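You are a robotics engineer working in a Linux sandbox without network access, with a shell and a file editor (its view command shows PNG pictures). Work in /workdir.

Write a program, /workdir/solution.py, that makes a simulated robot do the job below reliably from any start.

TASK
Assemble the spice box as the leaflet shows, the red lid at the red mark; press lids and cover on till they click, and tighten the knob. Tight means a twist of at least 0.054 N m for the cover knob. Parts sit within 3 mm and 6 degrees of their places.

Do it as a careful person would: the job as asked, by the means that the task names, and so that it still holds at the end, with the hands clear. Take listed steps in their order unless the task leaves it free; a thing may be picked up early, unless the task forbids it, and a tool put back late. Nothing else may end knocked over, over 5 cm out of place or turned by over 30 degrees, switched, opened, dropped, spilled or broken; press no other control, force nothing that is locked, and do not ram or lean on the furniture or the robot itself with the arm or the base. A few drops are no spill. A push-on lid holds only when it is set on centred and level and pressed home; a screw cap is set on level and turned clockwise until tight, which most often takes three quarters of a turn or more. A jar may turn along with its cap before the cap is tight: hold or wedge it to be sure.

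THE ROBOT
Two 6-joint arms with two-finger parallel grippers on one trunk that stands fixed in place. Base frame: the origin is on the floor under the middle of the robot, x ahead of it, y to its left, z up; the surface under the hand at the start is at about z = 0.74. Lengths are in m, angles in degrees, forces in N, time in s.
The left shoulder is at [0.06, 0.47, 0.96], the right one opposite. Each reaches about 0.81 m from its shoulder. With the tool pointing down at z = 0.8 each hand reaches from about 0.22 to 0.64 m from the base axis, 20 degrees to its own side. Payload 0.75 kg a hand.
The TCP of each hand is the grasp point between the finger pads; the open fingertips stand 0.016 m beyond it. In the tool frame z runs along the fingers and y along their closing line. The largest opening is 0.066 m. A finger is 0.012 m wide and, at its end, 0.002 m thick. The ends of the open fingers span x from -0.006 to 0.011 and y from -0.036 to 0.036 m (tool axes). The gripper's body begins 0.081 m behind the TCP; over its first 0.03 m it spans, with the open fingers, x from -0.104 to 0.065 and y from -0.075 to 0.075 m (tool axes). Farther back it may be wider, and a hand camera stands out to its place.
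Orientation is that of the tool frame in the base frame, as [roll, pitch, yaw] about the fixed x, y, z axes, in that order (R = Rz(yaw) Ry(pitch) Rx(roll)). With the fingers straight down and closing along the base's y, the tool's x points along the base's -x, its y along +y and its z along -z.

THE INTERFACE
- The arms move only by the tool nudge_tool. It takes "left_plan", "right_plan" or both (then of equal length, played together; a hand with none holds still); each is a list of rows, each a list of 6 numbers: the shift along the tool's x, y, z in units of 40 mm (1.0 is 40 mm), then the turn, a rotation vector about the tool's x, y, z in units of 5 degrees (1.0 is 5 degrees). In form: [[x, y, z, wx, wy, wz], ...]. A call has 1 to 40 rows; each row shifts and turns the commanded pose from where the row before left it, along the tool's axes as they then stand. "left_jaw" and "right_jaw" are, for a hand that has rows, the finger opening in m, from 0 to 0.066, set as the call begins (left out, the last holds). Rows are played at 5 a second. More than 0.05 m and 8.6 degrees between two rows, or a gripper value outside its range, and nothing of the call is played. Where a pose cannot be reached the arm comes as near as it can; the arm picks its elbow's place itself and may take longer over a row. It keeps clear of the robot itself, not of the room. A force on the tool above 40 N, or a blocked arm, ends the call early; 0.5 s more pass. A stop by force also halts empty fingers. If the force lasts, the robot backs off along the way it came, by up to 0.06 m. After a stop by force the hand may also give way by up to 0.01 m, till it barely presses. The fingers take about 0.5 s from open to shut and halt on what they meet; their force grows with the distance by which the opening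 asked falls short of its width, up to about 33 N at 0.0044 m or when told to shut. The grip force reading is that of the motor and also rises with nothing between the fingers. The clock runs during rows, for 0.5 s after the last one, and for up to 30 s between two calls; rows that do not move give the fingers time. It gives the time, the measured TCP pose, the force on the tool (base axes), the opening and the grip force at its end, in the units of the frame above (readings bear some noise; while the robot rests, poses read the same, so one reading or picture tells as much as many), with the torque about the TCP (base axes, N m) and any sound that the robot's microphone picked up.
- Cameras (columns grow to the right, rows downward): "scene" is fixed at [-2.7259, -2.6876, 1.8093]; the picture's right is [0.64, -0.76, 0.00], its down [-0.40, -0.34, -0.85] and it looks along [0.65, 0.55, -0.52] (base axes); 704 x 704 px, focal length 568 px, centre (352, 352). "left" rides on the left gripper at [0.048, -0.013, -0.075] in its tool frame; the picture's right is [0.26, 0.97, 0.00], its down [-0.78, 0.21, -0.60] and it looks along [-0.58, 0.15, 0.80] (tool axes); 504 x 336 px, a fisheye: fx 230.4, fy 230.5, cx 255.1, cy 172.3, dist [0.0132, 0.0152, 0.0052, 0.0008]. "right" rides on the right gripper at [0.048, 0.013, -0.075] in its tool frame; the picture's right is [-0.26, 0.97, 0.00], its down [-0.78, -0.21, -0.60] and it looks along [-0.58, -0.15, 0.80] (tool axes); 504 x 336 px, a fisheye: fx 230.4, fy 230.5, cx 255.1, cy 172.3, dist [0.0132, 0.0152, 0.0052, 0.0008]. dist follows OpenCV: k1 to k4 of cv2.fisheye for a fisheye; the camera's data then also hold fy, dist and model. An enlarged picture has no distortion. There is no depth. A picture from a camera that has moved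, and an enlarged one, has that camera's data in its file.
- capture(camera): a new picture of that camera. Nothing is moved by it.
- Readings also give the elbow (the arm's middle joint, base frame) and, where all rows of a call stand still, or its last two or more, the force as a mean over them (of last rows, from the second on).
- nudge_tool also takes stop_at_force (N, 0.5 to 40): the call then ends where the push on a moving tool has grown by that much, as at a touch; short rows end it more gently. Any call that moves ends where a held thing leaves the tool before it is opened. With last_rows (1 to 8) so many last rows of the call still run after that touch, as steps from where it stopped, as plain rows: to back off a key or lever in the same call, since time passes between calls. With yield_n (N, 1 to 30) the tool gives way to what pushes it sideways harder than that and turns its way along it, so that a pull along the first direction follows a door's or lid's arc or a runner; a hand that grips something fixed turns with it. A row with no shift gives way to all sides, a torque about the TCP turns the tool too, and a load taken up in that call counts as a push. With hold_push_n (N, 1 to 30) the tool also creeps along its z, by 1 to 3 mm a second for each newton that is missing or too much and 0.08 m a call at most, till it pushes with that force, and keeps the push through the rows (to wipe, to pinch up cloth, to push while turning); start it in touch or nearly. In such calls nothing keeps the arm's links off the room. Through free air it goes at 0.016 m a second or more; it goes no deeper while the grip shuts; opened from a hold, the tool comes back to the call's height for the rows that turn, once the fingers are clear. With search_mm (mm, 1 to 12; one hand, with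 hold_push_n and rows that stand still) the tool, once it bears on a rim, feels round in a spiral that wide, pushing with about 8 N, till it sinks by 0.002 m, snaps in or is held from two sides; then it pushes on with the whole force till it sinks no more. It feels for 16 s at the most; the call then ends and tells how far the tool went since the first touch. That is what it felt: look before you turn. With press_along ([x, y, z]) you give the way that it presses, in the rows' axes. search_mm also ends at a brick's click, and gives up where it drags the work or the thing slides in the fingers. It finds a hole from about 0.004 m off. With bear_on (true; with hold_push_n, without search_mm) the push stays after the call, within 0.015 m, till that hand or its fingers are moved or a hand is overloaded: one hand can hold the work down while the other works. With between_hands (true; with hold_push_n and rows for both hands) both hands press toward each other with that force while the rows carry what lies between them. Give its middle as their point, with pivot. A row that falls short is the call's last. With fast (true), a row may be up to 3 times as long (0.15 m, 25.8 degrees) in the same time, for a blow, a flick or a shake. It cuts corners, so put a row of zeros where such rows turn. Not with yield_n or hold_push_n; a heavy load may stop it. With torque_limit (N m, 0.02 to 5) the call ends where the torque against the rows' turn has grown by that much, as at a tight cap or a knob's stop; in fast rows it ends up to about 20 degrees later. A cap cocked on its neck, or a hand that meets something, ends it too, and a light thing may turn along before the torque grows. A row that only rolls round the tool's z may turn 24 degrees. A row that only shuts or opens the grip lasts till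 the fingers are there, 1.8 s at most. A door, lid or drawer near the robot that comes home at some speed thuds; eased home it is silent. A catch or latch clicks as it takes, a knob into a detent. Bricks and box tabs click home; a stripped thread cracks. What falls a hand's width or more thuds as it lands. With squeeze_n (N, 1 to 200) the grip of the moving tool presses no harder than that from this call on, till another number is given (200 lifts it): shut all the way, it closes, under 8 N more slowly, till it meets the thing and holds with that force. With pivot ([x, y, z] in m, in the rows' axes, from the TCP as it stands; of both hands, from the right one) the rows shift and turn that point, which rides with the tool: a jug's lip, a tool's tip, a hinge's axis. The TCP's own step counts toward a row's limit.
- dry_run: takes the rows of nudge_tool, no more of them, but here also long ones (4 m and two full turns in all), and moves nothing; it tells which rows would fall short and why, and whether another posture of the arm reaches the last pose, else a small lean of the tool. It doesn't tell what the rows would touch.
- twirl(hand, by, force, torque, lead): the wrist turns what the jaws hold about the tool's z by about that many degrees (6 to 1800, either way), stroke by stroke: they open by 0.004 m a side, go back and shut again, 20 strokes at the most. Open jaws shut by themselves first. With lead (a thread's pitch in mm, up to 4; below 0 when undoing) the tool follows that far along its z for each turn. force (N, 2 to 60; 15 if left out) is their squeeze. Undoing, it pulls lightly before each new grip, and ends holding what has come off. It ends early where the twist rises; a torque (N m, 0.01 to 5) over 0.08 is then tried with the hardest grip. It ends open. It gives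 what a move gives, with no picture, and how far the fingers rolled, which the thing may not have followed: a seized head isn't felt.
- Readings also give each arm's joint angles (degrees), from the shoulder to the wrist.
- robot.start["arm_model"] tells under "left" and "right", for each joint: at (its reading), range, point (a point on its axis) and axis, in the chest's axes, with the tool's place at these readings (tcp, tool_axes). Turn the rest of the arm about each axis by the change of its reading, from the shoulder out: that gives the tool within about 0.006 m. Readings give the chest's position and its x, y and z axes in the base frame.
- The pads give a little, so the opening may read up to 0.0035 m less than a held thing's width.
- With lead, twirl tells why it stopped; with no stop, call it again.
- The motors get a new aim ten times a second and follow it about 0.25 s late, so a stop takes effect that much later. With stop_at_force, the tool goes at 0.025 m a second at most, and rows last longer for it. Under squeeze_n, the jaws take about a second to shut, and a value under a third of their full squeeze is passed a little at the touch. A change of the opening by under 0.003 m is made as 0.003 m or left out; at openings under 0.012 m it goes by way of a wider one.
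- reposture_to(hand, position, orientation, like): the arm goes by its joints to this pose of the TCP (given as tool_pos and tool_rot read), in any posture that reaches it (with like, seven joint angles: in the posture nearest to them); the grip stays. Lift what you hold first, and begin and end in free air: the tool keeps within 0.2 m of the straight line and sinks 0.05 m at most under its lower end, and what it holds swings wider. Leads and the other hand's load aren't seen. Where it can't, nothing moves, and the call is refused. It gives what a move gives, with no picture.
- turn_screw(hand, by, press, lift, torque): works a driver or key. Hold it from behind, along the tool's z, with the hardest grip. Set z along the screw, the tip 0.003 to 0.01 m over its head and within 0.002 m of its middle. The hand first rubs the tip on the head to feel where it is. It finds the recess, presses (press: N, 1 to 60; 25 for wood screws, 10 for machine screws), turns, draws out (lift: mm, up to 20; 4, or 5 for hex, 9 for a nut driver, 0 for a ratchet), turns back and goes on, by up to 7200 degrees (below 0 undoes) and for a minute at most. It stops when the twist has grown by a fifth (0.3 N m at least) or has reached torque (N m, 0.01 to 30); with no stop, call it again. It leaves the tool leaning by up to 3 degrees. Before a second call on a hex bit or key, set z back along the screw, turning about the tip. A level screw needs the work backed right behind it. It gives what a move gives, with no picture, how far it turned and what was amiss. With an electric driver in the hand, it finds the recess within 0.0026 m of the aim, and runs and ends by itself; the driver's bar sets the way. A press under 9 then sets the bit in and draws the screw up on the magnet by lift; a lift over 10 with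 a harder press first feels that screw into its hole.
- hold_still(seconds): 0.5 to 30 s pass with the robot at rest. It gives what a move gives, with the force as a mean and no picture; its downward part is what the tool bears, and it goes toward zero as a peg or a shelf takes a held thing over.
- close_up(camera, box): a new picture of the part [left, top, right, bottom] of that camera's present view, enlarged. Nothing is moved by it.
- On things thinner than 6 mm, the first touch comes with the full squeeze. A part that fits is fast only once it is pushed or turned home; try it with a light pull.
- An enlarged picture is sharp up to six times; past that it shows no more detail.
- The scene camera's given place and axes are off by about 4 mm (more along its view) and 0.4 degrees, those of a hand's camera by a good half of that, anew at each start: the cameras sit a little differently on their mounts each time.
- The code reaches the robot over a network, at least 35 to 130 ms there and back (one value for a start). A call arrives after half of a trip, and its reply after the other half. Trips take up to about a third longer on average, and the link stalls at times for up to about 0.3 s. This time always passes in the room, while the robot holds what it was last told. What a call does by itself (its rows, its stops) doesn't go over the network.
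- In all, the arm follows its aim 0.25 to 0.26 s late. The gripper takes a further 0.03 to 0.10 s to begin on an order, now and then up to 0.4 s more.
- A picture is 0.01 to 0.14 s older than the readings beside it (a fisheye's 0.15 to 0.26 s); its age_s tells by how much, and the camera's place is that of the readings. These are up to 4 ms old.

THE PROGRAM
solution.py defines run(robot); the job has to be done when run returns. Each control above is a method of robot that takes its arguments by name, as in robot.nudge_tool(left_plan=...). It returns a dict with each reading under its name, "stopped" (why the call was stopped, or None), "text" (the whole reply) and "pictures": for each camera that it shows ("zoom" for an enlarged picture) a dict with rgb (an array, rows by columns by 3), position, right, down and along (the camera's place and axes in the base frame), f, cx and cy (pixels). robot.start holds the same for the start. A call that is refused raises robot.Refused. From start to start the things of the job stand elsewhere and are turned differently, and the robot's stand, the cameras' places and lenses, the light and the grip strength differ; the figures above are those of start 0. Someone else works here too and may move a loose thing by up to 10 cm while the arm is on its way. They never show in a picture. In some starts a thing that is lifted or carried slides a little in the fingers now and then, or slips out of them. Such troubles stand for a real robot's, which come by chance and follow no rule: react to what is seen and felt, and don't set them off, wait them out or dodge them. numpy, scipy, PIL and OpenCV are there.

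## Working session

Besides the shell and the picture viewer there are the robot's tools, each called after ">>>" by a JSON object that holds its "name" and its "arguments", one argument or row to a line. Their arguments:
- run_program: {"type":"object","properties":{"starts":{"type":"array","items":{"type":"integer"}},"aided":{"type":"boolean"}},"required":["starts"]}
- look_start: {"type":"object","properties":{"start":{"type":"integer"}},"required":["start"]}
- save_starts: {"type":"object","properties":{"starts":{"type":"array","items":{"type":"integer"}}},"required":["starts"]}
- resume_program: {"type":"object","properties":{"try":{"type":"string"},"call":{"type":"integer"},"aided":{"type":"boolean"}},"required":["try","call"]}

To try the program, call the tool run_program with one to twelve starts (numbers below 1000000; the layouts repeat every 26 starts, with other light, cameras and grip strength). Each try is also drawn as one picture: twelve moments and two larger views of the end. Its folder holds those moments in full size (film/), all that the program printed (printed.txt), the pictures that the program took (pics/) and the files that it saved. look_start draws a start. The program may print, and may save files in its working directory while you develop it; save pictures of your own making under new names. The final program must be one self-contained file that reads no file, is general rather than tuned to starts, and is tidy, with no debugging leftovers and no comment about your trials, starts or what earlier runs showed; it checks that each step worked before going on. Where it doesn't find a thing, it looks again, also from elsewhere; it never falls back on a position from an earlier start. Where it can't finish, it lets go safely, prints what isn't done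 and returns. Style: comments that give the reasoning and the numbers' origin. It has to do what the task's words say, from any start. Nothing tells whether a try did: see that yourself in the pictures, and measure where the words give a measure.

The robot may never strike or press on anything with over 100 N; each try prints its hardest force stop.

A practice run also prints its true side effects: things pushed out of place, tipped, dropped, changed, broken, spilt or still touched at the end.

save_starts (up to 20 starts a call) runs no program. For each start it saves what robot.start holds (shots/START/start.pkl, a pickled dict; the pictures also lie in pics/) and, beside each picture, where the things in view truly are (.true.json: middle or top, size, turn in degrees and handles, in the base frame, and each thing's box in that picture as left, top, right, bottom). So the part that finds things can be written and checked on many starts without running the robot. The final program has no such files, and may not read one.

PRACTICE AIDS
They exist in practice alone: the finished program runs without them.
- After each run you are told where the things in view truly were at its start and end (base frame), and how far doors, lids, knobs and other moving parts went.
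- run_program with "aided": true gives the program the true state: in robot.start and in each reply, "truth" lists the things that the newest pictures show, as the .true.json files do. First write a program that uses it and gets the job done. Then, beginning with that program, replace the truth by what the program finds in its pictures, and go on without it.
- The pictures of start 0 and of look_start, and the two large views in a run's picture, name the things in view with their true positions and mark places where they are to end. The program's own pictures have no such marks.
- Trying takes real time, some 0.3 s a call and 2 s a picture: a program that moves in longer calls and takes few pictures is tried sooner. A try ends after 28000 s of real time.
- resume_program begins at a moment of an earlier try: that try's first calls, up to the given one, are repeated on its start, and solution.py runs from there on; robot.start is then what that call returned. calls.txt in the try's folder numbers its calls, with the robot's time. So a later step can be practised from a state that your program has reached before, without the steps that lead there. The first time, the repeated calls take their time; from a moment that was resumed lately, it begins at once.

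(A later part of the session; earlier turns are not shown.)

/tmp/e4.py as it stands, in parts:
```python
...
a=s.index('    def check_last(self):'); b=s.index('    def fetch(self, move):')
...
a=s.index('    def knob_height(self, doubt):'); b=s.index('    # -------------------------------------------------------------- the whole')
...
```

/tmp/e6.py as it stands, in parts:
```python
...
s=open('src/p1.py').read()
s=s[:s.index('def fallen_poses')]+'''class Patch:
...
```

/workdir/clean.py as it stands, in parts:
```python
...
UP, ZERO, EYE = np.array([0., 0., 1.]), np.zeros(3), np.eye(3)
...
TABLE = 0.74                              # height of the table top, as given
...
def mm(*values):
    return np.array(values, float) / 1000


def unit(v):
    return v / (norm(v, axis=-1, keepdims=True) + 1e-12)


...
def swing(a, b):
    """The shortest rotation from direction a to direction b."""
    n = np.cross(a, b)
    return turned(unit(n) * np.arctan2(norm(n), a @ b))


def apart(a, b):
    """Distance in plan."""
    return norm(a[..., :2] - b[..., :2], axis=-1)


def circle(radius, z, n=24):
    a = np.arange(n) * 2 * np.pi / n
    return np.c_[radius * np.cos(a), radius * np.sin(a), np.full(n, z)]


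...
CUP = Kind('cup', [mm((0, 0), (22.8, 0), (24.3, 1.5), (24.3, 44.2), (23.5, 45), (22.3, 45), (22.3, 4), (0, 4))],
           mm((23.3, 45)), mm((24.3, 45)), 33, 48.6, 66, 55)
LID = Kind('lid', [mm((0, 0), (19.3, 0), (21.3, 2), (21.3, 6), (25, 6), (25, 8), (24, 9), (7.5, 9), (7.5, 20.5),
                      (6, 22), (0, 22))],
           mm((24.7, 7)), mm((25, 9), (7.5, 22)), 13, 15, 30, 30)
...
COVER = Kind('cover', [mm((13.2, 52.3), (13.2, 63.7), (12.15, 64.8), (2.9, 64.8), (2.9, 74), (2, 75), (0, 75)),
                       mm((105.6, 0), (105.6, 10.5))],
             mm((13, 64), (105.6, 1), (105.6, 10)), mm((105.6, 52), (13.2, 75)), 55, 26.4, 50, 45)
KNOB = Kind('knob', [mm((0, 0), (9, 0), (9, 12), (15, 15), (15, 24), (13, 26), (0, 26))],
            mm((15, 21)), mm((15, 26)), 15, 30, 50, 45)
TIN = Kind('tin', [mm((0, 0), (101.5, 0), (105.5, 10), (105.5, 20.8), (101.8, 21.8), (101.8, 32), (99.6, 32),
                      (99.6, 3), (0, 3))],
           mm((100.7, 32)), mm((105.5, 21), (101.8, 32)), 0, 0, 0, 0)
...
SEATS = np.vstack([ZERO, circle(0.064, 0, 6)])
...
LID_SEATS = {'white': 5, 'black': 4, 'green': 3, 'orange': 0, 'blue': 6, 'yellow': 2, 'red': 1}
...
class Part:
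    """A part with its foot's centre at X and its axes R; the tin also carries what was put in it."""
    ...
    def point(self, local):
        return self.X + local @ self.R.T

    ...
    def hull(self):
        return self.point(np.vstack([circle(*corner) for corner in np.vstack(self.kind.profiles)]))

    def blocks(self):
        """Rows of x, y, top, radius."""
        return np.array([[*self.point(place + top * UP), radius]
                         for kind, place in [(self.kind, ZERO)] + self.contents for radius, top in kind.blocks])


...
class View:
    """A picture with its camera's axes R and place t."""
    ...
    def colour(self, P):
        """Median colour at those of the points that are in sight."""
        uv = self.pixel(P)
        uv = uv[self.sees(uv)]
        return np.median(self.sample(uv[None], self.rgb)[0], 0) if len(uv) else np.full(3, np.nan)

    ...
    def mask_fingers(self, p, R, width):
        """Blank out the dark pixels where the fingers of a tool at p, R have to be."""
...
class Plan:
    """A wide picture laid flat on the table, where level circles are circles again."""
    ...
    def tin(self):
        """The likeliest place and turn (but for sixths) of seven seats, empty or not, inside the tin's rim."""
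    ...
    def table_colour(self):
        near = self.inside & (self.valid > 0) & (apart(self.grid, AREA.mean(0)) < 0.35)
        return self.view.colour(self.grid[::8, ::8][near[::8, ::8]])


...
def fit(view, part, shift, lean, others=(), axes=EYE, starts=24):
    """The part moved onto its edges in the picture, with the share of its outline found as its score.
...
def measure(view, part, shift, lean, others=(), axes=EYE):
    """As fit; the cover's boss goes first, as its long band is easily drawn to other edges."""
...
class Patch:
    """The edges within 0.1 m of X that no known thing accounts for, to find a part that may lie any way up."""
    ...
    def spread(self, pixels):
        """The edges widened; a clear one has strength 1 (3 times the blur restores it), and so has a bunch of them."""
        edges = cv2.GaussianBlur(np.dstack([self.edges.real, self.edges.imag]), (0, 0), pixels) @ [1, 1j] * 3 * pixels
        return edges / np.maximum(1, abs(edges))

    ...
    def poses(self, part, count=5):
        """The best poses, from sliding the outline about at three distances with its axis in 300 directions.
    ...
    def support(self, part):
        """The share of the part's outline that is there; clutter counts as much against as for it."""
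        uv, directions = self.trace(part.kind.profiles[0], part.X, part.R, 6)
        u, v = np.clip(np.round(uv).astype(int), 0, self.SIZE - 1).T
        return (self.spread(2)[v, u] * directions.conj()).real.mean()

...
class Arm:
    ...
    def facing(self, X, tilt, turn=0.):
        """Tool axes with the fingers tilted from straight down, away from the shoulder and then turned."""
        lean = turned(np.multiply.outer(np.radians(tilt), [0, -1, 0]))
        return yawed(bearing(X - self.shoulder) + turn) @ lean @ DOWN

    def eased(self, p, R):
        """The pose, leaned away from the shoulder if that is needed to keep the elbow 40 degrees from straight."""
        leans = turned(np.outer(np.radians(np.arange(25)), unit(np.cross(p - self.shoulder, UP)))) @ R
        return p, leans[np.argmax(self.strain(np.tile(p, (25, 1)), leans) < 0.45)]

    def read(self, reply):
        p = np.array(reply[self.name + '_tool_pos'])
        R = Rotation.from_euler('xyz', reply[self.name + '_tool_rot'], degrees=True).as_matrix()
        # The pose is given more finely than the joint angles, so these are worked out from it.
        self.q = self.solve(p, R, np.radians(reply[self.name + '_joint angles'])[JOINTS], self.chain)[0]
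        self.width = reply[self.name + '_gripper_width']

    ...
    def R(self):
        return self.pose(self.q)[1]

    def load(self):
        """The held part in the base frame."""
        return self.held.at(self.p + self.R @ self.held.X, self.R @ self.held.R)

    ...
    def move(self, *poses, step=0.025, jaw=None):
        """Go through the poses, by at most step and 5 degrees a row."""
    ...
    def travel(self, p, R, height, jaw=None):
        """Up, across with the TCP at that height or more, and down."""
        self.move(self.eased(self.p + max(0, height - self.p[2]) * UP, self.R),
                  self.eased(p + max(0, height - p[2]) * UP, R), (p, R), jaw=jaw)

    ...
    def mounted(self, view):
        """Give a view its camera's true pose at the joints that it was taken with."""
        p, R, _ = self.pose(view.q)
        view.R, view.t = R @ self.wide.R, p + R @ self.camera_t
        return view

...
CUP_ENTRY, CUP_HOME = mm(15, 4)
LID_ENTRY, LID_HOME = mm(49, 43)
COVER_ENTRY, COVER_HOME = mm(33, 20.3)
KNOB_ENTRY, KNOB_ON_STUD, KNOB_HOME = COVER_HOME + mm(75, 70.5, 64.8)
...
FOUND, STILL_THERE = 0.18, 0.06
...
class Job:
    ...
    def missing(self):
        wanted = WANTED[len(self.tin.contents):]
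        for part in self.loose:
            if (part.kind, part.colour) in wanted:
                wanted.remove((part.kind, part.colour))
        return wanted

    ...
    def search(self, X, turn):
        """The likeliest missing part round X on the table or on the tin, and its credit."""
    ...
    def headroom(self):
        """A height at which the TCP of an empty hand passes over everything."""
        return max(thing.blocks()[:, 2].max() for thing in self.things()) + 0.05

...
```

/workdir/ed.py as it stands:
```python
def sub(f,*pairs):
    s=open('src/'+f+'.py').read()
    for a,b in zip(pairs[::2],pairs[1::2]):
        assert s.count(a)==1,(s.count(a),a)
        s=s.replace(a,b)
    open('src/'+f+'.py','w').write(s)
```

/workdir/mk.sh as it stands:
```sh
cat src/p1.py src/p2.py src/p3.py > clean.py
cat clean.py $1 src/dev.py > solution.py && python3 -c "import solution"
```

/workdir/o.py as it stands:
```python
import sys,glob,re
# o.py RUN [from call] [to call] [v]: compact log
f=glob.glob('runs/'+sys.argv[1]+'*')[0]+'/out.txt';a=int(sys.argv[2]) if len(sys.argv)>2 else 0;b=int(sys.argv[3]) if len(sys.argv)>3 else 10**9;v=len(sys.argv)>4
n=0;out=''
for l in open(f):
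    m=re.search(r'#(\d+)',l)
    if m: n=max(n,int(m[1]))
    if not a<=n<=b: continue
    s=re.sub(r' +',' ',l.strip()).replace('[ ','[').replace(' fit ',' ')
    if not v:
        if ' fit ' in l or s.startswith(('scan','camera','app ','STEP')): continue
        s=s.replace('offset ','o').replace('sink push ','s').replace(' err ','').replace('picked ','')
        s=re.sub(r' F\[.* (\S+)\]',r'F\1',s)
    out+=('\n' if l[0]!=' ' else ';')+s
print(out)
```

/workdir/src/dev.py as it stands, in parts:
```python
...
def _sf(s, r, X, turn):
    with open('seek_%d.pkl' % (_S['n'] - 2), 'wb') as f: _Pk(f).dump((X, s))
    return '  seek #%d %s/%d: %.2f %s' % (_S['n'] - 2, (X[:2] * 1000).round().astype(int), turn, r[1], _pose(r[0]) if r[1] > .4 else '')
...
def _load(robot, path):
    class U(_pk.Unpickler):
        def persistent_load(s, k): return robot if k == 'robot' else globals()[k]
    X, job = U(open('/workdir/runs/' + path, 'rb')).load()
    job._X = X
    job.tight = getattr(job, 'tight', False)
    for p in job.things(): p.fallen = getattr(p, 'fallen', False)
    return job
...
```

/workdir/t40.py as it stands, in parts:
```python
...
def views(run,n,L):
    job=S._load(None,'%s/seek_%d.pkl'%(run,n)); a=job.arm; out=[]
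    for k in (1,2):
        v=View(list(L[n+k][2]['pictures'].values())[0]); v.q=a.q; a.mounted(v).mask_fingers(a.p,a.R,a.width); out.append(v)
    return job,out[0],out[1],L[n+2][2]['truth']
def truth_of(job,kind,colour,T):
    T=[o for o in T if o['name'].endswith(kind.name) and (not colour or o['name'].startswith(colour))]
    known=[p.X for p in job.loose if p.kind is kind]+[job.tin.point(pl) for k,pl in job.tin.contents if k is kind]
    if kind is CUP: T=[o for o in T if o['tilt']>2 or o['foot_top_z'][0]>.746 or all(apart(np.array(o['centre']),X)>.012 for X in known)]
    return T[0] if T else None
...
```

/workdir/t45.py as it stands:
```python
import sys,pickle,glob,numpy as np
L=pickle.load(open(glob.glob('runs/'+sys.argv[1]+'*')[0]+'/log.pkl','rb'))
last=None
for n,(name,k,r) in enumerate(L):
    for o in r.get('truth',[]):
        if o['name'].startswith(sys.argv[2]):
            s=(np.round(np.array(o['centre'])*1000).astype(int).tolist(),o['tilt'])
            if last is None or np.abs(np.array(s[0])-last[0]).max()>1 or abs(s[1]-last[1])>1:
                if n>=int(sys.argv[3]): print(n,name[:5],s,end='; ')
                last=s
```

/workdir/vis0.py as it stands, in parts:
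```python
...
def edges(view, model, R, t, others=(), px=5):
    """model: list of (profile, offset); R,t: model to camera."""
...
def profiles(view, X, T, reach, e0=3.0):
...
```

View /workdir/v/a.jpg

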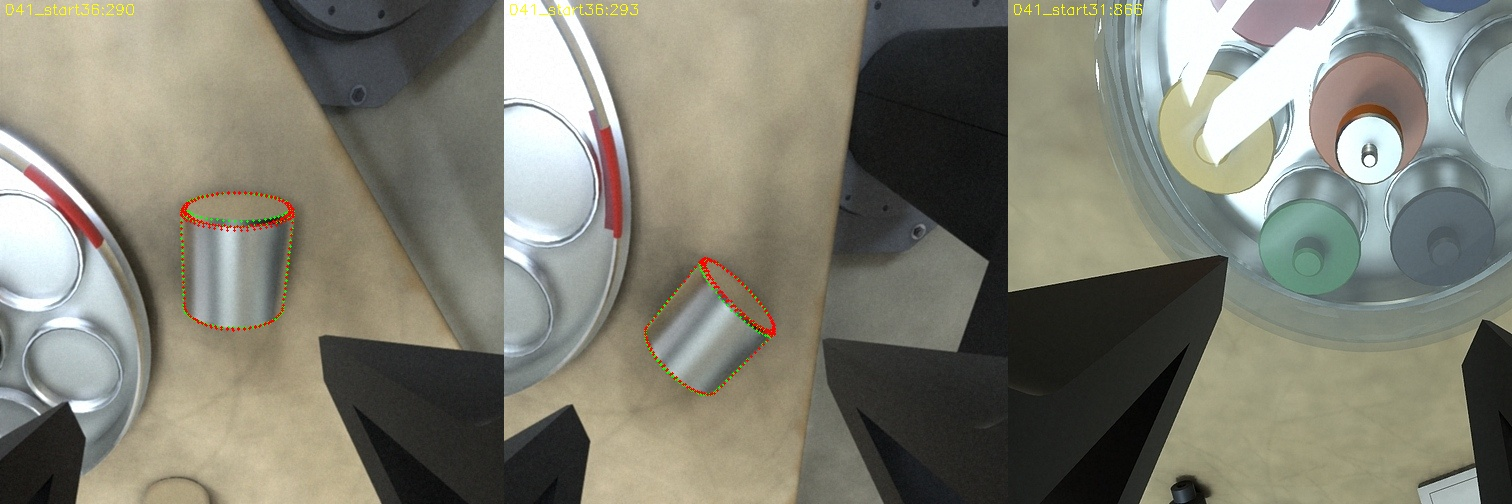

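```bash
cd /workdir && cat > t46.py <<'EOF'
from t40 import *
import pickle
run='041_start36'; L=load('runs/'+run); F=pickle.load(open('runs/'+run+'/fits.pkl','rb'))
job,wide,view,T=views(run,293,L)
table=Plan(wide).table_colour(); print(table, np.ptp(np.log(table+20)))
for f in [f for f in F if f[0]==295 and f[3]=='cup'][:2]:
    p=Part(CUP,f[4],f[5]); h=p.hull()
    body = p.point(np.vstack([circle(radius / 2, z) for radius, z in p.kind.profiles[0]]))
    print(f[7],h.mean(0)*1000,h[:,2].min()*1000,view.colour(body),np.ptp(np.log(view.colour(body)+20))*100)
EOF
python3 t46.py
```

```text
[168.0000 162.0000 141.0000] 0.1550375978454861
0.2763299545443616 [304.8247  32.2623 761.3232] 732.0494433728751 [114.0000 109.0000  95.0000] 15.290767158766094
0.24829945321227034 [311.4859  25.6537 760.6119] 733.3742532068036 [103.0000  98.0000  82.0000] 18.72115420881464
```

```bash
cd /workdir && cat > /tmp/c1.py <<'EOF'
from ed import sub
sub('p3','''# Where to look for things: four spots on the left half of the area, and their mirror images on the right.
SPOTS = np.array([[0.42, 0.06, TABLE], [0.60, 0.10, TABLE], [0.58, 0.32, TABLE], [0.33, 0.27, TABLE]])
''','''# Where to look for things, on the left half of the area and mirrored on the right. Worked out from the
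# cameras' fields less the fingers: one round shows 97 % of the area, and three show it at least twice.
SPOTS = np.c_[mm((420, 60), (620, 40), (620, 180), (580, 340), (320, 360), (300, 140)), np.full(6, TABLE)]
''',
'''FOUND, STILL_THERE = 0.18, 0.06
''','''FOUND, STILL_THERE = 0.18, 0.06
FALLEN_FOUND = 0.45                       # least credit(): a fallen part gets 0.5 to 0.9, and clutter seldom 0.4
''',
'''        if not TABLE - 0.006 < low < max([TABLE, *under[:, 2]]) + 0.006 or within.any():
''','''        if not TABLE - 0.012 < low < max([TABLE, *under[:, 2]]) + 0.008 or within.any():     # depth is rough
''',
'''    def search(self, X, turn):
''','''    def search(self, X, turn, guesses=()):
''',
'''        parts = [measure(view, guess, (3, 3, 10), 8, axes=swing(UP, unit(view.t - guess.X)))
                 for kind, colour in dict.fromkeys(self.missing()) for guess in patch.poses(Part(kind, X, colour=colour))]
''','''        for kind, colour in dict.fromkeys(self.missing()):
            guesses += tuple(patch.poses(Part(kind, X, colour=colour)))
        parts = [measure(view, guess, (3, 3, 10), 8, axes=swing(UP, unit(view.t - guess.X))) for guess in guesses]
''',
'''            if credit > 0.42:
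                part, credit = self.search(first.X, 40)
                if credit > 0.5 and norm(part.hull().mean(0) - first.hull().mean(0)) < 0.015:
                    part.fallen = True
                    self.loose.append(part)
                    return part
''','''            if credit > FALLEN_FOUND:
                middle = first.hull().mean(0)
                part, credit = self.search(middle, 40, (first,))
                if credit > FALLEN_FOUND and norm(part.hull().mean(0) - middle) < 0.015:
                    part.fallen = True
                    self.loose.append(part)
                    return part
''',
'''        above = np.r_[arm.p[:2], self.headroom() + 0.03]
        arm.travel(*arm.eased(above, arm.facing(above, 10)), above[2])        # the wrist unwinds first
''','''        above = np.r_[move.spot[:2], self.headroom() + 0.03]
        arm.travel(*arm.eased(above, arm.facing(above, 10)), above[2])        # the wrist unwinds on the way
''')
sub('dev','''def _sf(s, r, X, turn):''','''def _sf(s, r, X, turn, g=()):''')
EOF
PYTHONPATH=. python3 /tmp/c1.py && sh mk.sh && cat > t47.py <<'EOF'
# compare variants of Patch on saved searches
from t40 import *
import pickle
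def spread_raw(self,pixels):
    return cv2.GaussianBlur(np.dstack([self.edges.real, self.edges.imag]), (0, 0), pixels) @ [1, 1j] * 3 * pixels
clip=Patch.spread
def mixed(self,pixels): return spread_raw(self,pixels) if pixels==3 else clip(self,pixels)
for run in sorted(glob.glob('runs/0[34]*')):
    ns=sorted(int(f.split('_')[-1][:-4]) for f in glob.glob(run+'/seek_*.pkl'))
    if not ns or run[5:8]<'038': continue
    L=load(run)
    for n in ns:
        try: job,wide,view,T=views(run[5:],n,L)
        except Exception as e: continue
        if not job.missing(): continue
        os_=[(k,c,truth_of(job,k,c,T)) for k,c in dict.fromkeys(job.missing())]
        os_=[(k,c,o) for k,c,o in os_ if o and apart(np.array(o['centre']),job._X)<.075]
        if not os_: continue
        kind,colour,o=os_[0]
        X=np.r_[job._X[:2],TABLE+.04]
        if apart(X,job.tin.X)<TIN.radius: X[2]=max(X[2],job.tin.blocks()[:,2].max()-.01)
        line='%s:%d %s t%d z%d'%(run[5:8]+run[14:],n,kind.name,o['tilt'],o['centre'][2]*1000)
        with contextlib.redirect_stdout(io.StringIO()):
          table=Plan(wide).table_colour(); tin=fit(view,job.tin,3,.6); patch=Patch(view,X,[tin,*job.loose])
          for sp in (clip,mixed):
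            Patch.spread=sp; res=[]
            for g in patch.poses(Part(kind,X,colour=colour)):
                p=measure(view,g,(3,3,10),8,axes=swing(UP,unit(view.t-g.X)))
                ok=norm((p.hull().max(0)+p.hull().min(0))/2-o['centre'])<.012 and abs(np.degrees(np.arccos(p.R[2,2]))-o['tilt'])<15
                res.append((job.credit(patch,p,table),ok))
            line+=' | %.2f %.2f'%(max([0]+[c for c,ok in res if ok]),max([0]+[c for c,ok in res if not ok]))
        print(line,flush=True)
EOF
timeout 570 python3 t47.py
```

```text
Traceback (most recent call last):
  File "/workdir/t47.py", line 17, in <module>
    os_=[(k,c,o) for k,c,o in os_ if o and apart(np.array(o['centre']),job._X)<.075]
                                           ~~~~~^^^^^^^^^^^^^^^^^^^^^^^^^^^^^^
  File "/workdir/solution.py", line 67, in apart
    return norm(a[..., :2] - b[..., :2], axis=-1)
                             ~^^^^^^^^^
TypeError: string indices must be integers, not 'tuple'
```

```bash
cd /workdir && sed -i 's/        if not job.missing(): continue/        if not job.missing() or isinstance(job._X,str): continue/' t47.py && timeout 570 python3 t47.py
```

```text
03926:233 cup t28 z770 | 0.53 0.85 | 0.80 0.76
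03926:236 cup t28 z770 | 0.83 0.84 | 0.83 0.84
04026:365 cup t90 z764 | 0.00 0.33 | 0.59 0.28
04026:368 cup t90 z764 | 0.69 0.32 | 0.68 0.24
04026:371 cup t90 z764 | 0.73 0.32 | 0.74 0.44
04131:406 lid t0 z800 | 0.63 0.32 | 0.63 0.32
04131:409 lid t0 z800 | 0.73 0.41 | 0.73 0.41
04131:605 lid t0 z803 | 0.47 0.00 | 0.84 0.38
04131:608 lid t0 z803 | 0.81 0.29 | 0.82 0.24
04131:714 cover t18 z809 | 0.00 0.54 | 0.00 0.31
04131:717 cover t18 z809 | 0.00 0.77 | 0.00 0.77
04134:133 cup t0 z776 | 0.69 0.66 | 0.69 0.66
04134:136 cup t0 z776 | 0.74 0.73 | 0.73 0.73
04134:466 lid t180 z787 | 0.56 0.39 | 0.57 0.39
04134:469 lid t180 z787 | 0.63 0.39 | 0.63 0.39
04134:514 lid t0 z751 | 0.00 0.33 | 0.00 0.33
04136:218 cup t0 z762 | 0.83 0.84 | 0.83 0.84
04136:290 cup t90 z765 | 0.77 0.00 | 0.77 0.00
04136:293 cup t90 z765 | 0.85 0.25 | 0.55 0.28
04138:239 cup t75 z773 | 0.77 0.65 | 0.77 0.65
04138:242 cup t75 z773 | 0.56 0.60 | 0.56 0.60
04138:301 cup t75 z773 | 0.00 0.36 | 0.43 0.42
04155:166 cup t28 z770 | 0.00 0.52 | 0.70 0.66
04155:169 cup t28 z770 | 0.70 0.65 | 0.70 0.65
04155:234 lid t0 z751 | 0.88 0.52 | 0.88 0.52
04155:237 lid t0 z751 | 0.92 0.46 | 0.92 0.46
04155:327 cup t0 z762 | 0.89 0.79 | 0.89 0.79
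04155:330 cup t0 z762 | 0.89 0.85 | 0.88 0.85
04155:597 cup t75 z773 | 0.60 0.61 | 0.60 0.61
04155:600 cup t75 z773 | 0.53 0.51 | 0.53 0.51
04155:646 cup t75 z773 | 0.70 0.64 | 0.70 0.64
04155:649 cup t75 z773 | 0.51 0.51 | 0.49 0.51
04155:667 lid t0 z751 | 1.09 0.00 | 1.10 0.00
04155:670 lid t0 z751 | 0.00 0.49 | 0.99 0.37
04155:698 lid t0 z751 | 0.88 0.48 | 0.89 0.48
```

```bash
cd /workdir && cat > /tmp/c2.py <<'EOF'
from ed import sub
sub('p1','''        """The edges widened; a clear one has strength 1 (3 times the blur restores it), and so has a bunch of them."""
        edges = cv2.GaussianBlur(np.dstack([self.edges.real, self.edges.imag]), (0, 0), pixels) @ [1, 1j] * 3 * pixels
        return edges / np.maximum(1, abs(edges))
''','''        """The edges widened; a clear one keeps a strength of 1, as 3 times the blur makes up for the spreading."""
        return cv2.GaussianBlur(np.dstack([self.edges.real, self.edges.imag]), (0, 0), pixels) @ [1, 1j] * 3 * pixels
''','''        return (self.spread(2)[v, u] * directions.conj()).real.mean()
''','''        edges = self.spread(2)[v, u]
        return (edges / np.maximum(1, abs(edges)) * directions.conj()).real.mean()
''','''    return part



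class Patch''','''    return part


class Patch''')
sub('p3','''        return fitting * (patch.support(part) / 2 + part.score)
''','''        # A cup looks much the same both ways up, and what slides out of the fingers falls foot first.
        return fitting * (patch.support(part) / 2 + part.score + 0.05 * part.R[2, 2])
''')
EOF
PYTHONPATH=. python3 /tmp/c2.py && sh mk.sh && tail -3 clean.py && grep -c _drop solution.py
```

```text
def run(robot):
    Job(robot).run()
0
```

>>> {"name": "run_program", "arguments": {
  "starts": [57,60,62,64,81],
  "aided": true
}}

```text
start 57: the program ran to its end; ended at 1014 s after 577 calls; force stops 0; side effects: none; picture: runs/042_start57/film.png
truly, at the start (base frame, m): spice tin middle [0.43, 0.048, 0.756], turned -90.0 degrees; spice cup middle [0.301, 0.211, 0.762], turned 67.0 degrees; spice cup middle [0.519, 0.427, 0.762], turned 1.0 degrees; spice cup middle [0.342, 0.316, 0.762], turned -34.0 degrees; spice cup middle [0.442, 0.202, 0.762], turned 175.0 degrees; spice cup middle [0.446, 0.44, 0.762], turned 167.0 degrees; spice cup middle [0.513, 0.208, 0.762], turned -178.0 degrees; spice cup middle [0.604, 0.421, 0.762], turned -79.0 degrees; red cup lid middle [0.598, -0.045, 0.751], turned -96.0 degrees; yellow cup lid middle [0.627, 0.266, 0.751], turned -75.0 degrees; green cup lid middle [0.667, -0.256, 0.751], turned 35.0 degrees; black cup lid middle [0.605, 0.044, 0.751], turned -120.0 degrees; white cup lid middle [0.466, 0.333, 0.751], turned 150.0 degrees; blue cup lid middle [0.59, 0.155, 0.751], turned -88.0 degrees; orange cup lid middle [0.579, -0.148, 0.751], turned 48.0 degrees; clear cover middle [0.399, -0.192, 0.777], turned -85.0 degrees
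truly, at the end (base frame, m): spice tin middle [0.425, 0.037, 0.756], turned -93.0 degrees; spice cup middle [0.396, 0.094, 0.766], turned 48.0 degrees; spice cup middle [0.489, 0.034, 0.766], turned -30.0 degrees; spice cup middle [0.361, 0.041, 0.766], turned -63.0 degrees; spice cup middle [0.425, 0.037, 0.766], turned 156.0 degrees; spice cup middle [0.39, -0.016, 0.766], turned 132.0 degrees; spice cup middle [0.454, -0.02, 0.766], turned 159.0 degrees; spice cup middle [0.46, 0.091, 0.766], turned -140.0 degrees; red cup lid middle [0.361, 0.041, 0.794], turned -77.0 degrees; yellow cup lid middle [0.39, -0.016, 0.794], turned -114.0 degrees; green cup lid middle [0.454, -0.02, 0.794], turned 61.0 degrees; black cup lid middle [0.489, 0.034, 0.794], turned -129.0 degrees; white cup lid middle [0.46, 0.091, 0.794], turned 123.0 degrees; blue cup lid middle [0.396, 0.093, 0.794], turned -108.0 degrees; orange cup lid middle [0.425, 0.037, 0.794], turned 67.0 degrees; clear cover middle [0.425, 0.037, 0.798], turned -64.0 degrees
outer cup 3: the cup is not to be seen where it was
the knob: the tin is not to be seen where it was
The spice box is assembled.
calls 577 cpu 97

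start 60: the program ran to its end; ended at 830 s after 456 calls; force stops 0; side effects: none; picture: runs/042_start60/film.png
truly, at the start (base frame, m): spice tin middle [0.421, 0.063, 0.756], turned -92.0 degrees; spice cup middle [0.435, 0.225, 0.762], turned 36.0 degrees; spice cup middle [0.347, 0.294, 0.762], turned -84.0 degrees; spice cup middle [0.364, 0.376, 0.762], turned 106.0 degrees; spice cup middle [0.582, 0.386, 0.762], turned -77.0 degrees; spice cup middle [0.498, 0.307, 0.762], turned -84.0 degrees; spice cup middle [0.513, 0.231, 0.762], turned 94.0 degrees; spice cup middle [0.47, 0.428, 0.762], turned 88.0 degrees; red cup lid middle [0.602, -0.033, 0.751], turned -92.0 degrees; yellow cup lid middle [0.586, 0.232, 0.751], turned 7.0 degrees; green cup lid middle [0.603, -0.202, 0.751], turned -4.0 degrees; black cup lid middle [0.601, 0.064, 0.751], turned 165.0 degrees; white cup lid middle [0.716, 0.287, 0.751], turned -93.0 degrees; orange cup lid middle [0.612, -0.115, 0.751], turned -64.0 degrees; clear cover middle [0.408, -0.196, 0.777], turned -80.0 degrees; cover knob middle [0.581, -0.273, 0.753], turned -138.0 degrees
truly, at the end (base frame, m): spice tin middle [0.417, 0.061, 0.756], turned -97.0 degrees; spice cup middle [0.417, 0.061, 0.766], turned 16.0 degrees; spice cup middle [0.379, 0.01, 0.766], turned -111.0 degrees; spice cup middle [0.456, 0.112, 0.766], turned 50.0 degrees; spice cup middle [0.391, 0.12, 0.766], turned -132.0 degrees; spice cup middle [0.481, 0.053, 0.766], turned -105.0 degrees; spice cup middle [0.443, 0.002, 0.766], turned 73.0 degrees; spice cup middle [0.353, 0.068, 0.766], turned 33.0 degrees; red cup lid middle [0.353, 0.068, 0.794], turned -83.0 degrees; yellow cup lid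 middle [0.379, 0.01, 0.794], turned -27.0 degrees; green cup lid middle [0.443, 0.002, 0.794], turned 16.0 degrees; black cup lid middle [0.481, 0.053, 0.794], turned 154.0 degrees; white cup lid middle [0.456, 0.112, 0.794], turned -144.0 degrees; blue cup lid middle [0.391, 0.12, 0.794], turned -115.0 degrees; orange cup lid middle [0.417, 0.061, 0.794], turned -46.0 degrees; clear cover middle [0.417, 0.061, 0.798], turned -47.0 degrees
The spice box is assembled.
calls 456 cpu 69

start 62: the program ran to its end; ended at 930 s after 525 calls; force stops 0; side effects: none; picture: runs/042_start62/film.png
truly, at the start (base frame, m): spice tin middle [0.441, -0.042, 0.756], turned -90.0 degrees; spice cup middle [0.319, 0.109, 0.762], turned -89.0 degrees; spice cup middle [0.335, 0.196, 0.762], turned -72.0 degrees; spice cup middle [0.478, 0.222, 0.762], turned -116.0 degrees; spice cup middle [0.448, 0.138, 0.762], turned -73.0 degrees; spice cup middle [0.533, 0.121, 0.762], turned 10.0 degrees; spice cup middle [0.47, 0.322, 0.762], turned 123.0 degrees; spice cup middle [0.364, 0.295, 0.762], turned 10.0 degrees; red cup lid middle [0.642, -0.14, 0.751], turned -79.0 degrees; yellow cup lid middle [0.643, 0.123, 0.751], turned -103.0 degrees; green cup lid middle [0.729, -0.336, 0.751], turned 88.0 degrees; black cup lid middle [0.602, -0.033, 0.751], turned -80.0 degrees; white cup lid middle [0.615, 0.323, 0.751], turned -54.0 degrees; blue cup lid middle [0.617, 0.036, 0.751], turned -90.0 degrees; orange cup lid middle [0.639, -0.238, 0.751], turned 27.0 degrees; clear cover middle [0.435, -0.279, 0.777], turned -92.0 degrees
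truly, at the end (base frame, m): spice tin middle [0.432, -0.05, 0.756], turned -96.0 degrees; spice cup middle [0.431, -0.05, 0.766], turned -113.0 degrees; spice cup middle [0.368, -0.045, 0.766], turned -70.0 degrees; spice cup middle [0.394, -0.102, 0.766], turned -119.0 degrees; spice cup middle [0.496, -0.057, 0.766], turned -37.0 degrees; spice cup middle [0.458, -0.109, 0.766], turned -42.0 degrees; spice cup middle [0.468, 0.002, 0.766], turned 70.0 degrees; spice cup middle [0.405, 0.008, 0.766], turned -30.0 degrees; red cup lid middle [0.368, -0.045, 0.794], turned -68.0 degrees; yellow cup lid middle [0.394, -0.102, 0.794], turned -137.0 degrees; green cup lid middle [0.458, -0.109, 0.794], turned 114.0 degrees; black cup lid middle [0.496, -0.057, 0.794], turned -90.0 degrees; white cup lid middle [0.468, 0.002, 0.794], turned -92.0 degrees; blue cup lid middle [0.405, 0.008, 0.794], turned -131.0 degrees; orange cup lid middle [0.431, -0.05, 0.794], turned 49.0 degrees; clear cover middle [0.432, -0.05, 0.798], turned -76.0 degrees
the knob: the tin is not to be seen where it was
The spice box is assembled.
calls 525 cpu 80

start 64: the program ran to its end; ended at 3214 s after 1423 calls; force stops 0; side effects: none; picture: runs/042_start64/film.png
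truly, at the start (base frame, m): spice tin middle [0.449, -0.048, 0.756], turned -88.0 degrees; spice cup middle [0.295, 0.1, 0.762], turned 103.0 degrees; spice cup middle [0.304, 0.206, 0.762], turned -68.0 degrees; spice cup middle [0.707, 0.266, 0.762], turned 20.0 degrees; spice cup middle [0.4, 0.125, 0.762], turned 83.0 degrees; spice cup middle [0.497, 0.227, 0.762], turned -148.0 degrees; spice cup middle [0.588, 0.319, 0.762], turned 22.0 degrees; spice cup middle [0.399, 0.254, 0.762], turned -162.0 degrees; red cup lid middle [0.627, -0.113, 0.751], turned -96.0 degrees; green cup lid middle [0.601, -0.272, 0.751], turned 96.0 degrees; black cup lid middle [0.601, -0.036, 0.751], turned -92.0 degrees; white cup lid middle [0.504, 0.121, 0.751], turned 141.0 degrees; orange cup lid middle [0.602, -0.182, 0.751], turned -90.0 degrees; clear cover middle [0.402, -0.289, 0.777], turned -86.0 degrees; drum handle middle [0.445, 0.47, 0.778], turned -90.0 degrees; long rubber pad middle [0.385, 0.47, 0.757], turned -90.0 degrees
truly, at the end (base frame, m): spice tin middle [0.448, -0.049, 0.756], turned -88.0 degrees; spice cup middle [0.449, -0.049, 0.766], turned 84.0 degrees; spice cup middle [0.383, -0.051, 0.766], turned -49.0 degrees; spice cup middle [0.414, 0.006, 0.766], turned -13.0 degrees; spice cup middle [0.482, -0.103, 0.766], turned 92.0 degrees; spice cup middle [0.512, -0.046, 0.766], turned -118.0 degrees; spice cup middle [0.418, -0.106, 0.766], turned -1.0 degrees; spice cup middle [0.478, 0.006, 0.766], turned 172.0 degrees; red cup lid middle [0.627, -0.113, 0.751], turned -96.0 degrees; yellow cup lid middle [0.589, 0.129, 0.751], turned 153.0 degrees; green cup lid middle [0.481, -0.103, 0.795], turned 118.0 degrees; black cup lid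 middle [0.512, -0.046, 0.794], turned -68.0 degrees; white cup lid middle [0.478, 0.006, 0.794], turned 131.0 degrees; blue cup lid middle [0.602, 0.052, 0.751], turned -90.0 degrees; clear cover middle [0.402, -0.289, 0.777], turned -86.0 degrees; drum handle middle [0.445, 0.47, 0.778], turned -90.0 degrees
the green lid: the lid left the fingers
the green lid: the lid was not found
the green lid: the lid was not found
the green lid: the lid was not found
the green lid: the lid was not found
the green lid: the lid was not found
Not done: the green lid, the orange lid, the blue lid, the yellow lid, the red lid, the cover, the knob, tightening the knob.
calls 1423 cpu 1158

start 81: the program ran to its end; ended at 1110 s after 639 calls; force stops 0; side effects: none; picture: runs/042_start81/film.png
truly, at the start (base frame, m): spice tin middle [0.458, -0.044, 0.756], turned -92.0 degrees; spice cup middle [0.326, 0.338, 0.762], turned -81.0 degrees; spice cup middle [0.436, 0.154, 0.762], turned 53.0 degrees; spice cup middle [0.58, 0.285, 0.762], turned 97.0 degrees; spice cup middle [0.528, 0.128, 0.762], turned 53.0 degrees; spice cup middle [0.579, 0.215, 0.762], turned 93.0 degrees; spice cup middle [0.455, 0.288, 0.762], turned 125.0 degrees; spice cup middle [0.342, 0.178, 0.762], turned -41.0 degrees; red cup lid middle [0.631, -0.129, 0.751], turned -162.0 degrees; yellow cup lid middle [0.617, 0.112, 0.751], turned -84.0 degrees; green cup lid middle [0.689, -0.335, 0.751], turned -132.0 degrees; black cup lid middle [0.609, -0.039, 0.751], turned -99.0 degrees; white cup lid middle [0.655, 0.252, 0.751], turned -21.0 degrees; blue cup lid middle [0.623, 0.032, 0.751], turned -90.0 degrees; orange cup lid middle [0.591, -0.263, 0.751], turned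 -113.0 degrees; clear cover middle [0.409, -0.304, 0.777], turned -100.0 degrees
truly, at the end (base frame, m): spice tin middle [0.442, -0.058, 0.756], turned -98.0 degrees; spice cup middle [0.417, 0.001, 0.766], turned -115.0 degrees; spice cup middle [0.48, -0.008, 0.766], turned 21.0 degrees; spice cup middle [0.402, -0.109, 0.766], turned 72.0 degrees; spice cup middle [0.441, -0.058, 0.766], turned 29.0 degrees; spice cup middle [0.505, -0.068, 0.766], turned 30.0 degrees; spice cup middle [0.378, -0.049, 0.766], turned 86.0 degrees; spice cup middle [0.465, -0.117, 0.766], turned -52.0 degrees; red cup lid middle [0.378, -0.049, 0.794], turned -147.0 degrees; yellow cup lid middle [0.402, -0.109, 0.794], turned -115.0 degrees; green cup lid middle [0.465, -0.117, 0.794], turned -110.0 degrees; black cup lid middle [0.505, -0.068, 0.794], turned -130.0 degrees; white cup lid middle [0.48, -0.008, 0.794], turned -54.0 degrees; blue cup lid middle [0.417, 0.001, 0.794], turned -129.0 degrees; orange cup lid middle [0.441, -0.058, 0.794], turned -94.0 degrees; clear cover middle [0.442, -0.058, 0.798], turned -85.0 degrees
outer cup 2: the cup left the fingers
outer cup 2: the cup is not to be seen where it was
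The spice box is assembled.
calls 639 cpu 108
```

```bash
cd /workdir && grep -n "green lid" runs/042_start64/out.txt | head -3; python3 o.py 042_start64 | grep -n -A3 "PLAN.*green" | cut -c1-1500 | head -8; echo; python3 o.py 042_start57 | grep -A2 "PLAN.*knob" | cut -c1-900;  echo; python3 o.py 042_start62 | grep -A2 "PLAN.*knob" | cut -c1-900
```

```text
429:STEP #285 the green lid
443:the green lid: the lid left the fingers
444:STEP #296 the green lid
14:PLAN #285 green [602 -270] right c0.3 10/0;s0[-0.4 0.3 0.8]F1.7;w13.5 held [6.2 -0.1 30.6];o[0.9 2.5 26.9];#296 stopped in row 7 (right hand): the held thing left the tool
15-the green lid: the lid left the fingers
16-SURVEY #301
17-SURVEYED #384 missing [('lid', 'green')]

PLAN #475 knob [563 -250] right c0.4 25/-10;s0[0.1 0.3 0.1]F1.7;w28.0 held [11.8 -0.1 30.8];o[-4.7 1.3 30.3];o[-0.9 -0.2 6.3];s0[-0.5 0.4 3.1]F4.5;o[-0.6 0.7 3.5];s5[0.2 0.2 2.7]F5.5;o[0.3 0.3 2.5]
the knob: the tin is not to be seen where it was;set_down right [564.6 -254.3 742.8] 25/-9 lean 0;s2[1.2 0.3 -0.2]F6.4
SURVEY #504
--
PLAN #507 knob [564 -249] right c0.3 20/10;s0[-0.1 0.8 0.9]F1.9;w28.0 held [11.0 -0.0 31.5];o[-7.7 0.7 26.6];o[-2.8 0.1 6.5];o[0.1 -1.3 3.4];o[0.3 -0.9 4.8];s0[0.0 -0.8 0.2]F3.5;o[0.3 -0.7 0.5];s0[0.3 -0.5 0.4]F6.0;h91.0;h90.5;h91.1;stroke h6.0 False J6 -160 w28.3 M0.04 d[-1.7 0.8 -2.5];stroke h5.1 False J6 -161 w28.0 M0.04 d[-0.2 -0.2 -1.1];stroke h4.3 False J6 -161 w28.3 M0.04 d[0.3 -0.6 -1.2];stroke h3.4 False J6 -160 w28.3 M0.05 d[-0.4 -0.3 -1.0];stroke h2.5 False J6 -161 w28.3 M0.07 d[-0.2 -0.3 -2.5];stroke h1.6 False J6 -160 w28.0 M0.09 d[-2.1 0.4 -3.5];#568 stopped in row 26 (left hand): the torque grew by the amount asked;stroke h0.7 True J6 -86 w28.3 M-0.13 d[-0.6 -0.4 -1.2];#572 stopped in row 3 (left hand): the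 torque grew by the amount asked;stroke h0.7 True J6 158 w28.3 M0.00 d[-0.5 0.9 -1.0];h84.5
The spice box is assembled.
calls 577 cpu 97

PLAN #414 knob [613 -392] right c0.0 10/0;s0[0.6 0.1 0.2]F2.2;w28.3 held [7.7 -0.1 30.7];o[1.6 2.0 30.1];o[1.0 0.4 5.3];o[-0.8 -0.4 5.1];s0[0.5 0.2 3.5]F4.9;o[0.2 0.5 3.6];s5[0.5 0.2 3.2]F7.5;o[0.6 0.2 3.1]
the knob: the tin is not to be seen where it was;set_down right [607.1 -391.5 739.8] 10/-0 lean 0;s2[0.8 0.0 0.9]F5.9
SURVEY #443
--
PLAN #448 knob [614 -392] right c0.2 20/-10;s0[0.3 0.7 0.8]F2.1;w28.1 held [10.1 -0.2 31.4];o[-6.2 4.7 30.7];o[-1.2 1.3 5.1];o[1.5 -0.3 4.4];o[-0.3 0.4 5.1];s0[0.2 0.8 3.5]F4.2;o[0.1 1.0 3.1];s5[-0.1 0.4 0.7]F7.6;o[0.6 0.6 0.9];s0[0.4 0.6 0.9]F5.0;h91.7;h91.1;h91.2;stroke h6.1 False J6 161 w28.3 M0.08 d[-0.2 -0.1 -1.7];stroke h5.2 False J6 160 w28.3 M0.06 d[-0.2 -0.2 -1.2];stroke h4.3 False J6 161 w28.3 M0.03 d[-0.2 -0.6 -1.8];stroke h3.4 False J6 161 w28.1 M0.06 d[-0.4 -0.7 -0.7];stroke h2.5 False J6 161 w28.3 M0.04 d[-0.4 0.5 -1.0];stroke h1.6 False J6 161 w28.3 M0.03 d[-0.4 0.6 -0.9];#513 stopped in row 26 (right hand): the torque grew by the amount asked;stroke h0.7 True J6 85 w28.3 M-0.15 d[-2.6 2.6 -0.1];#520 stopped in row 3 (right hand): the torque grew by the amount asked;stroke h0.7 True J6 -157 w28.3 M0.05 d[-0.2 0.8 -0.7];h85.0
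The spice box is assembled.
calls 525 cpu 80
```

```bash
cd /workdir && python3 o.py 042_start64 285 300 v | cut -c1-1500; python3 t45.py 042_start64 green 280; echo; python3 o.py 042_start57 486 494 v | cut -c1-2500; python3 t45.py 042_start57 'spice tin' 400; python3 t45.py 042_start57 'cover knob' 480 | cut -c1-600
```

```text
;#285 tin 0.30 v0.2 d[-0.9 1.1 0.5] lean[0.2 -0.4] T[3 -6 1];#285 lid 0.53 v1.0 d[-0.0 0.7 0.9] lean[-0.0 0.1] T[3 -5 1];h43.9
STEP #285 the green lid
PLAN #285 green [602 -270] right c0.3 10/0;#287 green 0.39 v1.0 d[-1.3 -3.1 -0.3] lean[-0.2 0.1] T[0 -1 0];app [0.2 -0.9 -2.0] trim [22 -11 -5 -33 57 23] q [19 50 64 3 56 -1] way [1 1];#289 green 0.44 v0.9 d[0.3 -0.1 -0.2] lean[0.1 0.0] T[0 -1 -1];sink push 0 err [-0.4 0.3 0.8] F[1.9 0.7 1.7];#293 green 0.53 v0.6 d[0.4 0.1 0.1] lean[0.4 0.4] T[1 -2 -1];#293 green 0.14 v0.6 d[0.0 0.0 0.0] lean[0.6 0.4] T[0 -3 -1];picked w13.5 held [6.2 -0.1 30.6];#295 tin 0.21 v0.4 d[-4.2 4.1 -0.1] lean[0.4 -0.4] T[-1 -2 0];#295 green 0.42 v0.6 d[-0.0 0.0 -3.8] lean[-0.3 -0.4] T[0 -2 2] tilt1;#295 green 0.03 v0.6 d[0.0 0.0 0.0] lean[-0.4 -0.5] T[0 -2 5] tilt1;offset [0.9 2.5 26.9];#296 stopped in row 7 (right hand): the held thing left the tool
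the green lid: the lid left the fingers
STEP #296 the green lid;#300 tin 0.30 v0.7 d[-2.1 -1.4 0.8] lean[0.1 -0.0] T[-3 0 1];#300 tin 0.06 v0.7 d[-3.1 -1.7 -0.8] lean[0.4 0.3] T[88 128 -1]
292 nudge ([598, -272, 768], 0); 294 nudge ([483, -101, 826], 1); 296 nudge ([481, -103, 795], 0); 
;#487 tin 0.27 v0.6 d[-0.6 -1.0 0.3] lean[0.4 0.4] T[-2 1 3];#487 knob 0.46 v0.5 d[0.2 0.1 -0.2] lean[-0.2 -0.1];#487 knob 0.44 v0.5 d[-0.0 0.0 -0.0] lean[-0.1 -0.1];offset [-4.7 1.3 30.3];app [-0.3 -0.5 2.7] trim [-1 56 -102 -7 75 3] q [54 43 63 1 46 6] way [1 1];#489 tin 0.27 v0.6 d[0.2 -1.2 0.3] lean[0.4 0.6] T[-1 0 4];#489 knob 0.47 v0.5 d[0.2 0.1 -0.2] lean[-0.4 -0.0];#489 knob 0.46 v0.6 d[0.0 0.0 0.0] lean[-0.3 -0.0];offset [-0.9 -0.2 6.3];sink push 0 err [-0.5 0.4 3.1] F[-2.8 -4.3 4.5];#491 tin 0.26 v0.6 d[-0.5 -1.0 -0.4] lean[0.4 0.5] T[-1 0 3];#491 knob 0.44 v0.5 d[0.2 0.2 -0.3] lean[-0.1 -0.4];#491 knob 0.42 v0.5 d[-0.0 0.0 -0.0] lean[-0.0 -0.4];offset [-0.6 0.7 3.5];sink push 5 err [0.2 0.2 2.7] F[-0.6 -2.1 5.5];#493 tin 0.27 v0.6 d[-0.7 -0.7 0.2] lean[0.5 0.5] T[-1 0 3];#493 knob 0.43 v0.5 d[0.4 0.4 -0.5] lean[-0.3 -0.2];#493 knob 0.39 v0.5 d[0.0 0.0 -0.0] lean[-0.2 -0.4];offset [0.3 0.3 2.5];app [-0.8 -0.2 0.6] trim [-3 83 -151 -15 120 17] q [54 43 63 2 46 5] way [1 1]
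471 nudge ([429, 45, 756], 0); 494 nudge ([426, 37, 756], 0); 562 nudge ([424, 37, 756], 0); 
```

```bash
cd /workdir && python3 - <<'EOF'
from dv import *
L=load('042_start64')
for n in range(293,301):
    name,k,r=L[n]
    print(n,name,len(k.get('right_plan',[])),k.get('right_jaw'),r.get('right_tool_pos'),r.get('right_force'),r.get('right_gripper_width'),[l for l in r['text'].split('\n') if l.startswith(('clock','heard','stopped'))],[(o['centre'],o['tilt'],o['foot_top_z']) for o in r.get('truth',[]) if o['name'].startswith('green')])
EOF
```

```text
293 close_up 0 None None None None [] [([0.598, -0.272, 0.768], 0, [0.757, 0.779])]
294 nudge_tool 15 None [0.4826, -0.1021, 0.8519] [0.1, 0.1, 1.7] 0.0135 ['clock: 470.4'] [([0.483, -0.101, 0.826], 1, [0.814, 0.837])]
295 close_up 0 None None None None [] [([0.483, -0.101, 0.826], 1, [0.814, 0.837])]
296 nudge_tool 9 None [0.4809, -0.1039, 0.8311] [0.8, 0.7, 2.1] 0.0 ['clock: 472.8', 'stopped in row 7 (right hand): the held thing left the tool; the commanded pose is now the measured one'] [([0.481, -0.103, 0.795], 0, [0.784, 0.806])]
297 nudge_tool 4 0.032 [0.4801, -0.1047, 0.8309] [-3.3, -2.5, 1.0] 0.0319 ['clock: 474.4'] [([0.481, -0.103, 0.795], 0, [0.784, 0.806])]
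298 nudge_tool 7 None [0.4788, -0.1066, 0.8678] [-0.5, 0.1, -2.7] 0.0319 ['clock: 476.4'] [([0.481, -0.103, 0.795], 0, [0.784, 0.806])]
299 nudge_tool 9 None [0.3865, -0.1111, 0.9359] [4.5, 4.5, 0.2] 0.0319 ['clock: 478.9'] [([0.481, -0.103, 0.795], 0, [0.784, 0.806])]
300 capture 0 None None None None [] [([0.481, -0.103, 0.795], 0, [0.784, 0.806])]
```

```bash
cd /workdir && for d in runs/03[2-5]* runs/042*; do python3 o.py ${d#runs/} 2>/dev/null | grep "PLAN.*knob" | python3 -c "
import sys,re
for l in sys.stdin:
    l=l.split(';stroke')[0]
    l=l[l.find('held'):]
    print('${d#runs/}',' '.join('%s:%s/F%s'%(a,c,b) for a,b,c in re.findall(r';s(\d+)\[[^]]*\]F([-\d.]+);o\[\S+ \S+ (\S+)\]',l)),re.findall(r';h([\d.]+)',l))
"; done; cat > t48.py <<'EOF'
# score of a part supposed in a seat that is empty or full
from t40 import *
import pickle,re
for run in sys.argv[1:]:
    run=glob.glob('runs/'+run)[0]; L=load(run); out=[]
    for n in sorted(int(f.split('_')[-1][:-4]) for f in glob.glob(run+'/state_*.pkl'))[2:17]:
        job=S._load(None,'%s/state_%d.pkl'%(run[5:],n)); a=job.arm
        if L[n][0]!='close_up' or not job.tin.contents: continue
        v=View(list(L[n][2]['pictures'].values())[0]); v.q=a.q; a.mounted(v).mask_fingers(a.p,a.R,a.width)
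        k=len(job.tin.contents)
        if k<7: tests=[(CUP,s+CUP_HOME*UP) for s in SEATS if all(apart(s,p)>0 for _,p in job.tin.contents)]
        elif k<14: tests=[(LID,SEATS[s]+LID_HOME*UP) for s in list(LID_SEATS.values())[k-7:]]
        elif k==14: tests=[(COVER,COVER_HOME*UP)]
        else: tests=[(KNOB,KNOB_ON_STUD*UP)]
        for kind,home in tests:
            with contextlib.redirect_stdout(io.StringIO()):
                p=measure(v,Part(kind,job.tin.point(home)),np.full(3,1.5),.5,[job.tin])
            m=p.X-job.tin.point(home)
            if p.shown>.6 and norm(m[:2])<.003 and abs(m[2])<.003: out.append((kind.name,round(p.score,2)))
    true=[(m[1],float(m[2])) for m in re.finditer(r'fit (\w+) ([\d.]+) v.*\n  h',open(run+'/out.txt').read())]
    for name in ('cup','lid','cover','knob'): print(run[5:],name,'empty',sorted(float(s) for k,s in out if k==name)[-4:],'full',sorted(s for k,s in true if k==name)[:3])
EOF
python3 t48.py 042_start57 042_start60 042_start62 042_start81
```

```text
032_start3 0:0.7/F7.5 []
034_start2 0:0.5/F3.5 []
034_start4 0:1.8/F3.5 []
034_start6 0:0.4/F5.9 []
034_start7  []
034_start7  []
034_start7  []
034_start7  []
034_start7 0:1.6/F2.1 []
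035_start11 0:3.2/F5.4 5:0.4/F5.8 []
035_start13 0:2.8/F4.7 5:0.5/F9.0 []
035_start26 0:-0.8/F4.0 []
035_start27 0:0.7/F0.7 []
035_start28 0:2.4/F9.8 5:0.6/F7.5 []
035_start30 0:2.2/F3.4 5:1.6/F6.4 []
035_start9 0:3.6/F5.9 5:0.4/F5.6 []
042_start57 0:3.5/F4.5 5:2.5/F5.5 []
042_start57 0:0.5/F3.5 ['91.0', '90.5', '91.1']
042_start60 0:1.5/F1.5 ['90.3', '89.8', '90.9']
042_start62 0:3.6/F4.9 5:3.1/F7.5 []
042_start62 0:3.1/F4.2 5:0.9/F7.6 ['91.7', '91.1', '91.2']
042_start81 0:4.3/F7.3 5:0.7/F6.7 ['91.1', '90.4', '91.4']
042_start57 cup empty [0.04, 0.05, 0.09, 0.11] full [0.31, 0.32, 0.32]
042_start57 lid empty [0.13, 0.15, 0.17, 0.28] full [0.41, 0.49, 0.51]
042_start57 cover empty [] full [0.47]
042_start57 knob empty [] full [0.35, 0.36, 0.37]
042_start60 cup empty [0.07, 0.1, 0.11] full [0.32, 0.32, 0.33]
042_start60 lid empty [0.14, 0.18, 0.23] full [0.41, 0.47, 0.48]
042_start60 cover empty [] full [0.49]
042_start60 knob empty [] full [0.33, 0.38, 0.39]
042_start62 cup empty [0.04, 0.08, 0.09] full [0.21, 0.23, 0.28]
042_start62 lid empty [0.18] full [0.4, 0.47, 0.49]
042_start62 cover empty [] full [0.41]
042_start62 knob empty [] full [0.3, 0.32, 0.33]
042_start81 cup empty [0.06, 0.08] full [0.25, 0.26, 0.28]
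042_start81 lid empty [0.19, 0.24] full [0.45, 0.45, 0.48]
042_start81 cover empty [] full [0.42]
042_start81 knob empty [] full [0.28, 0.3, 0.32]
```

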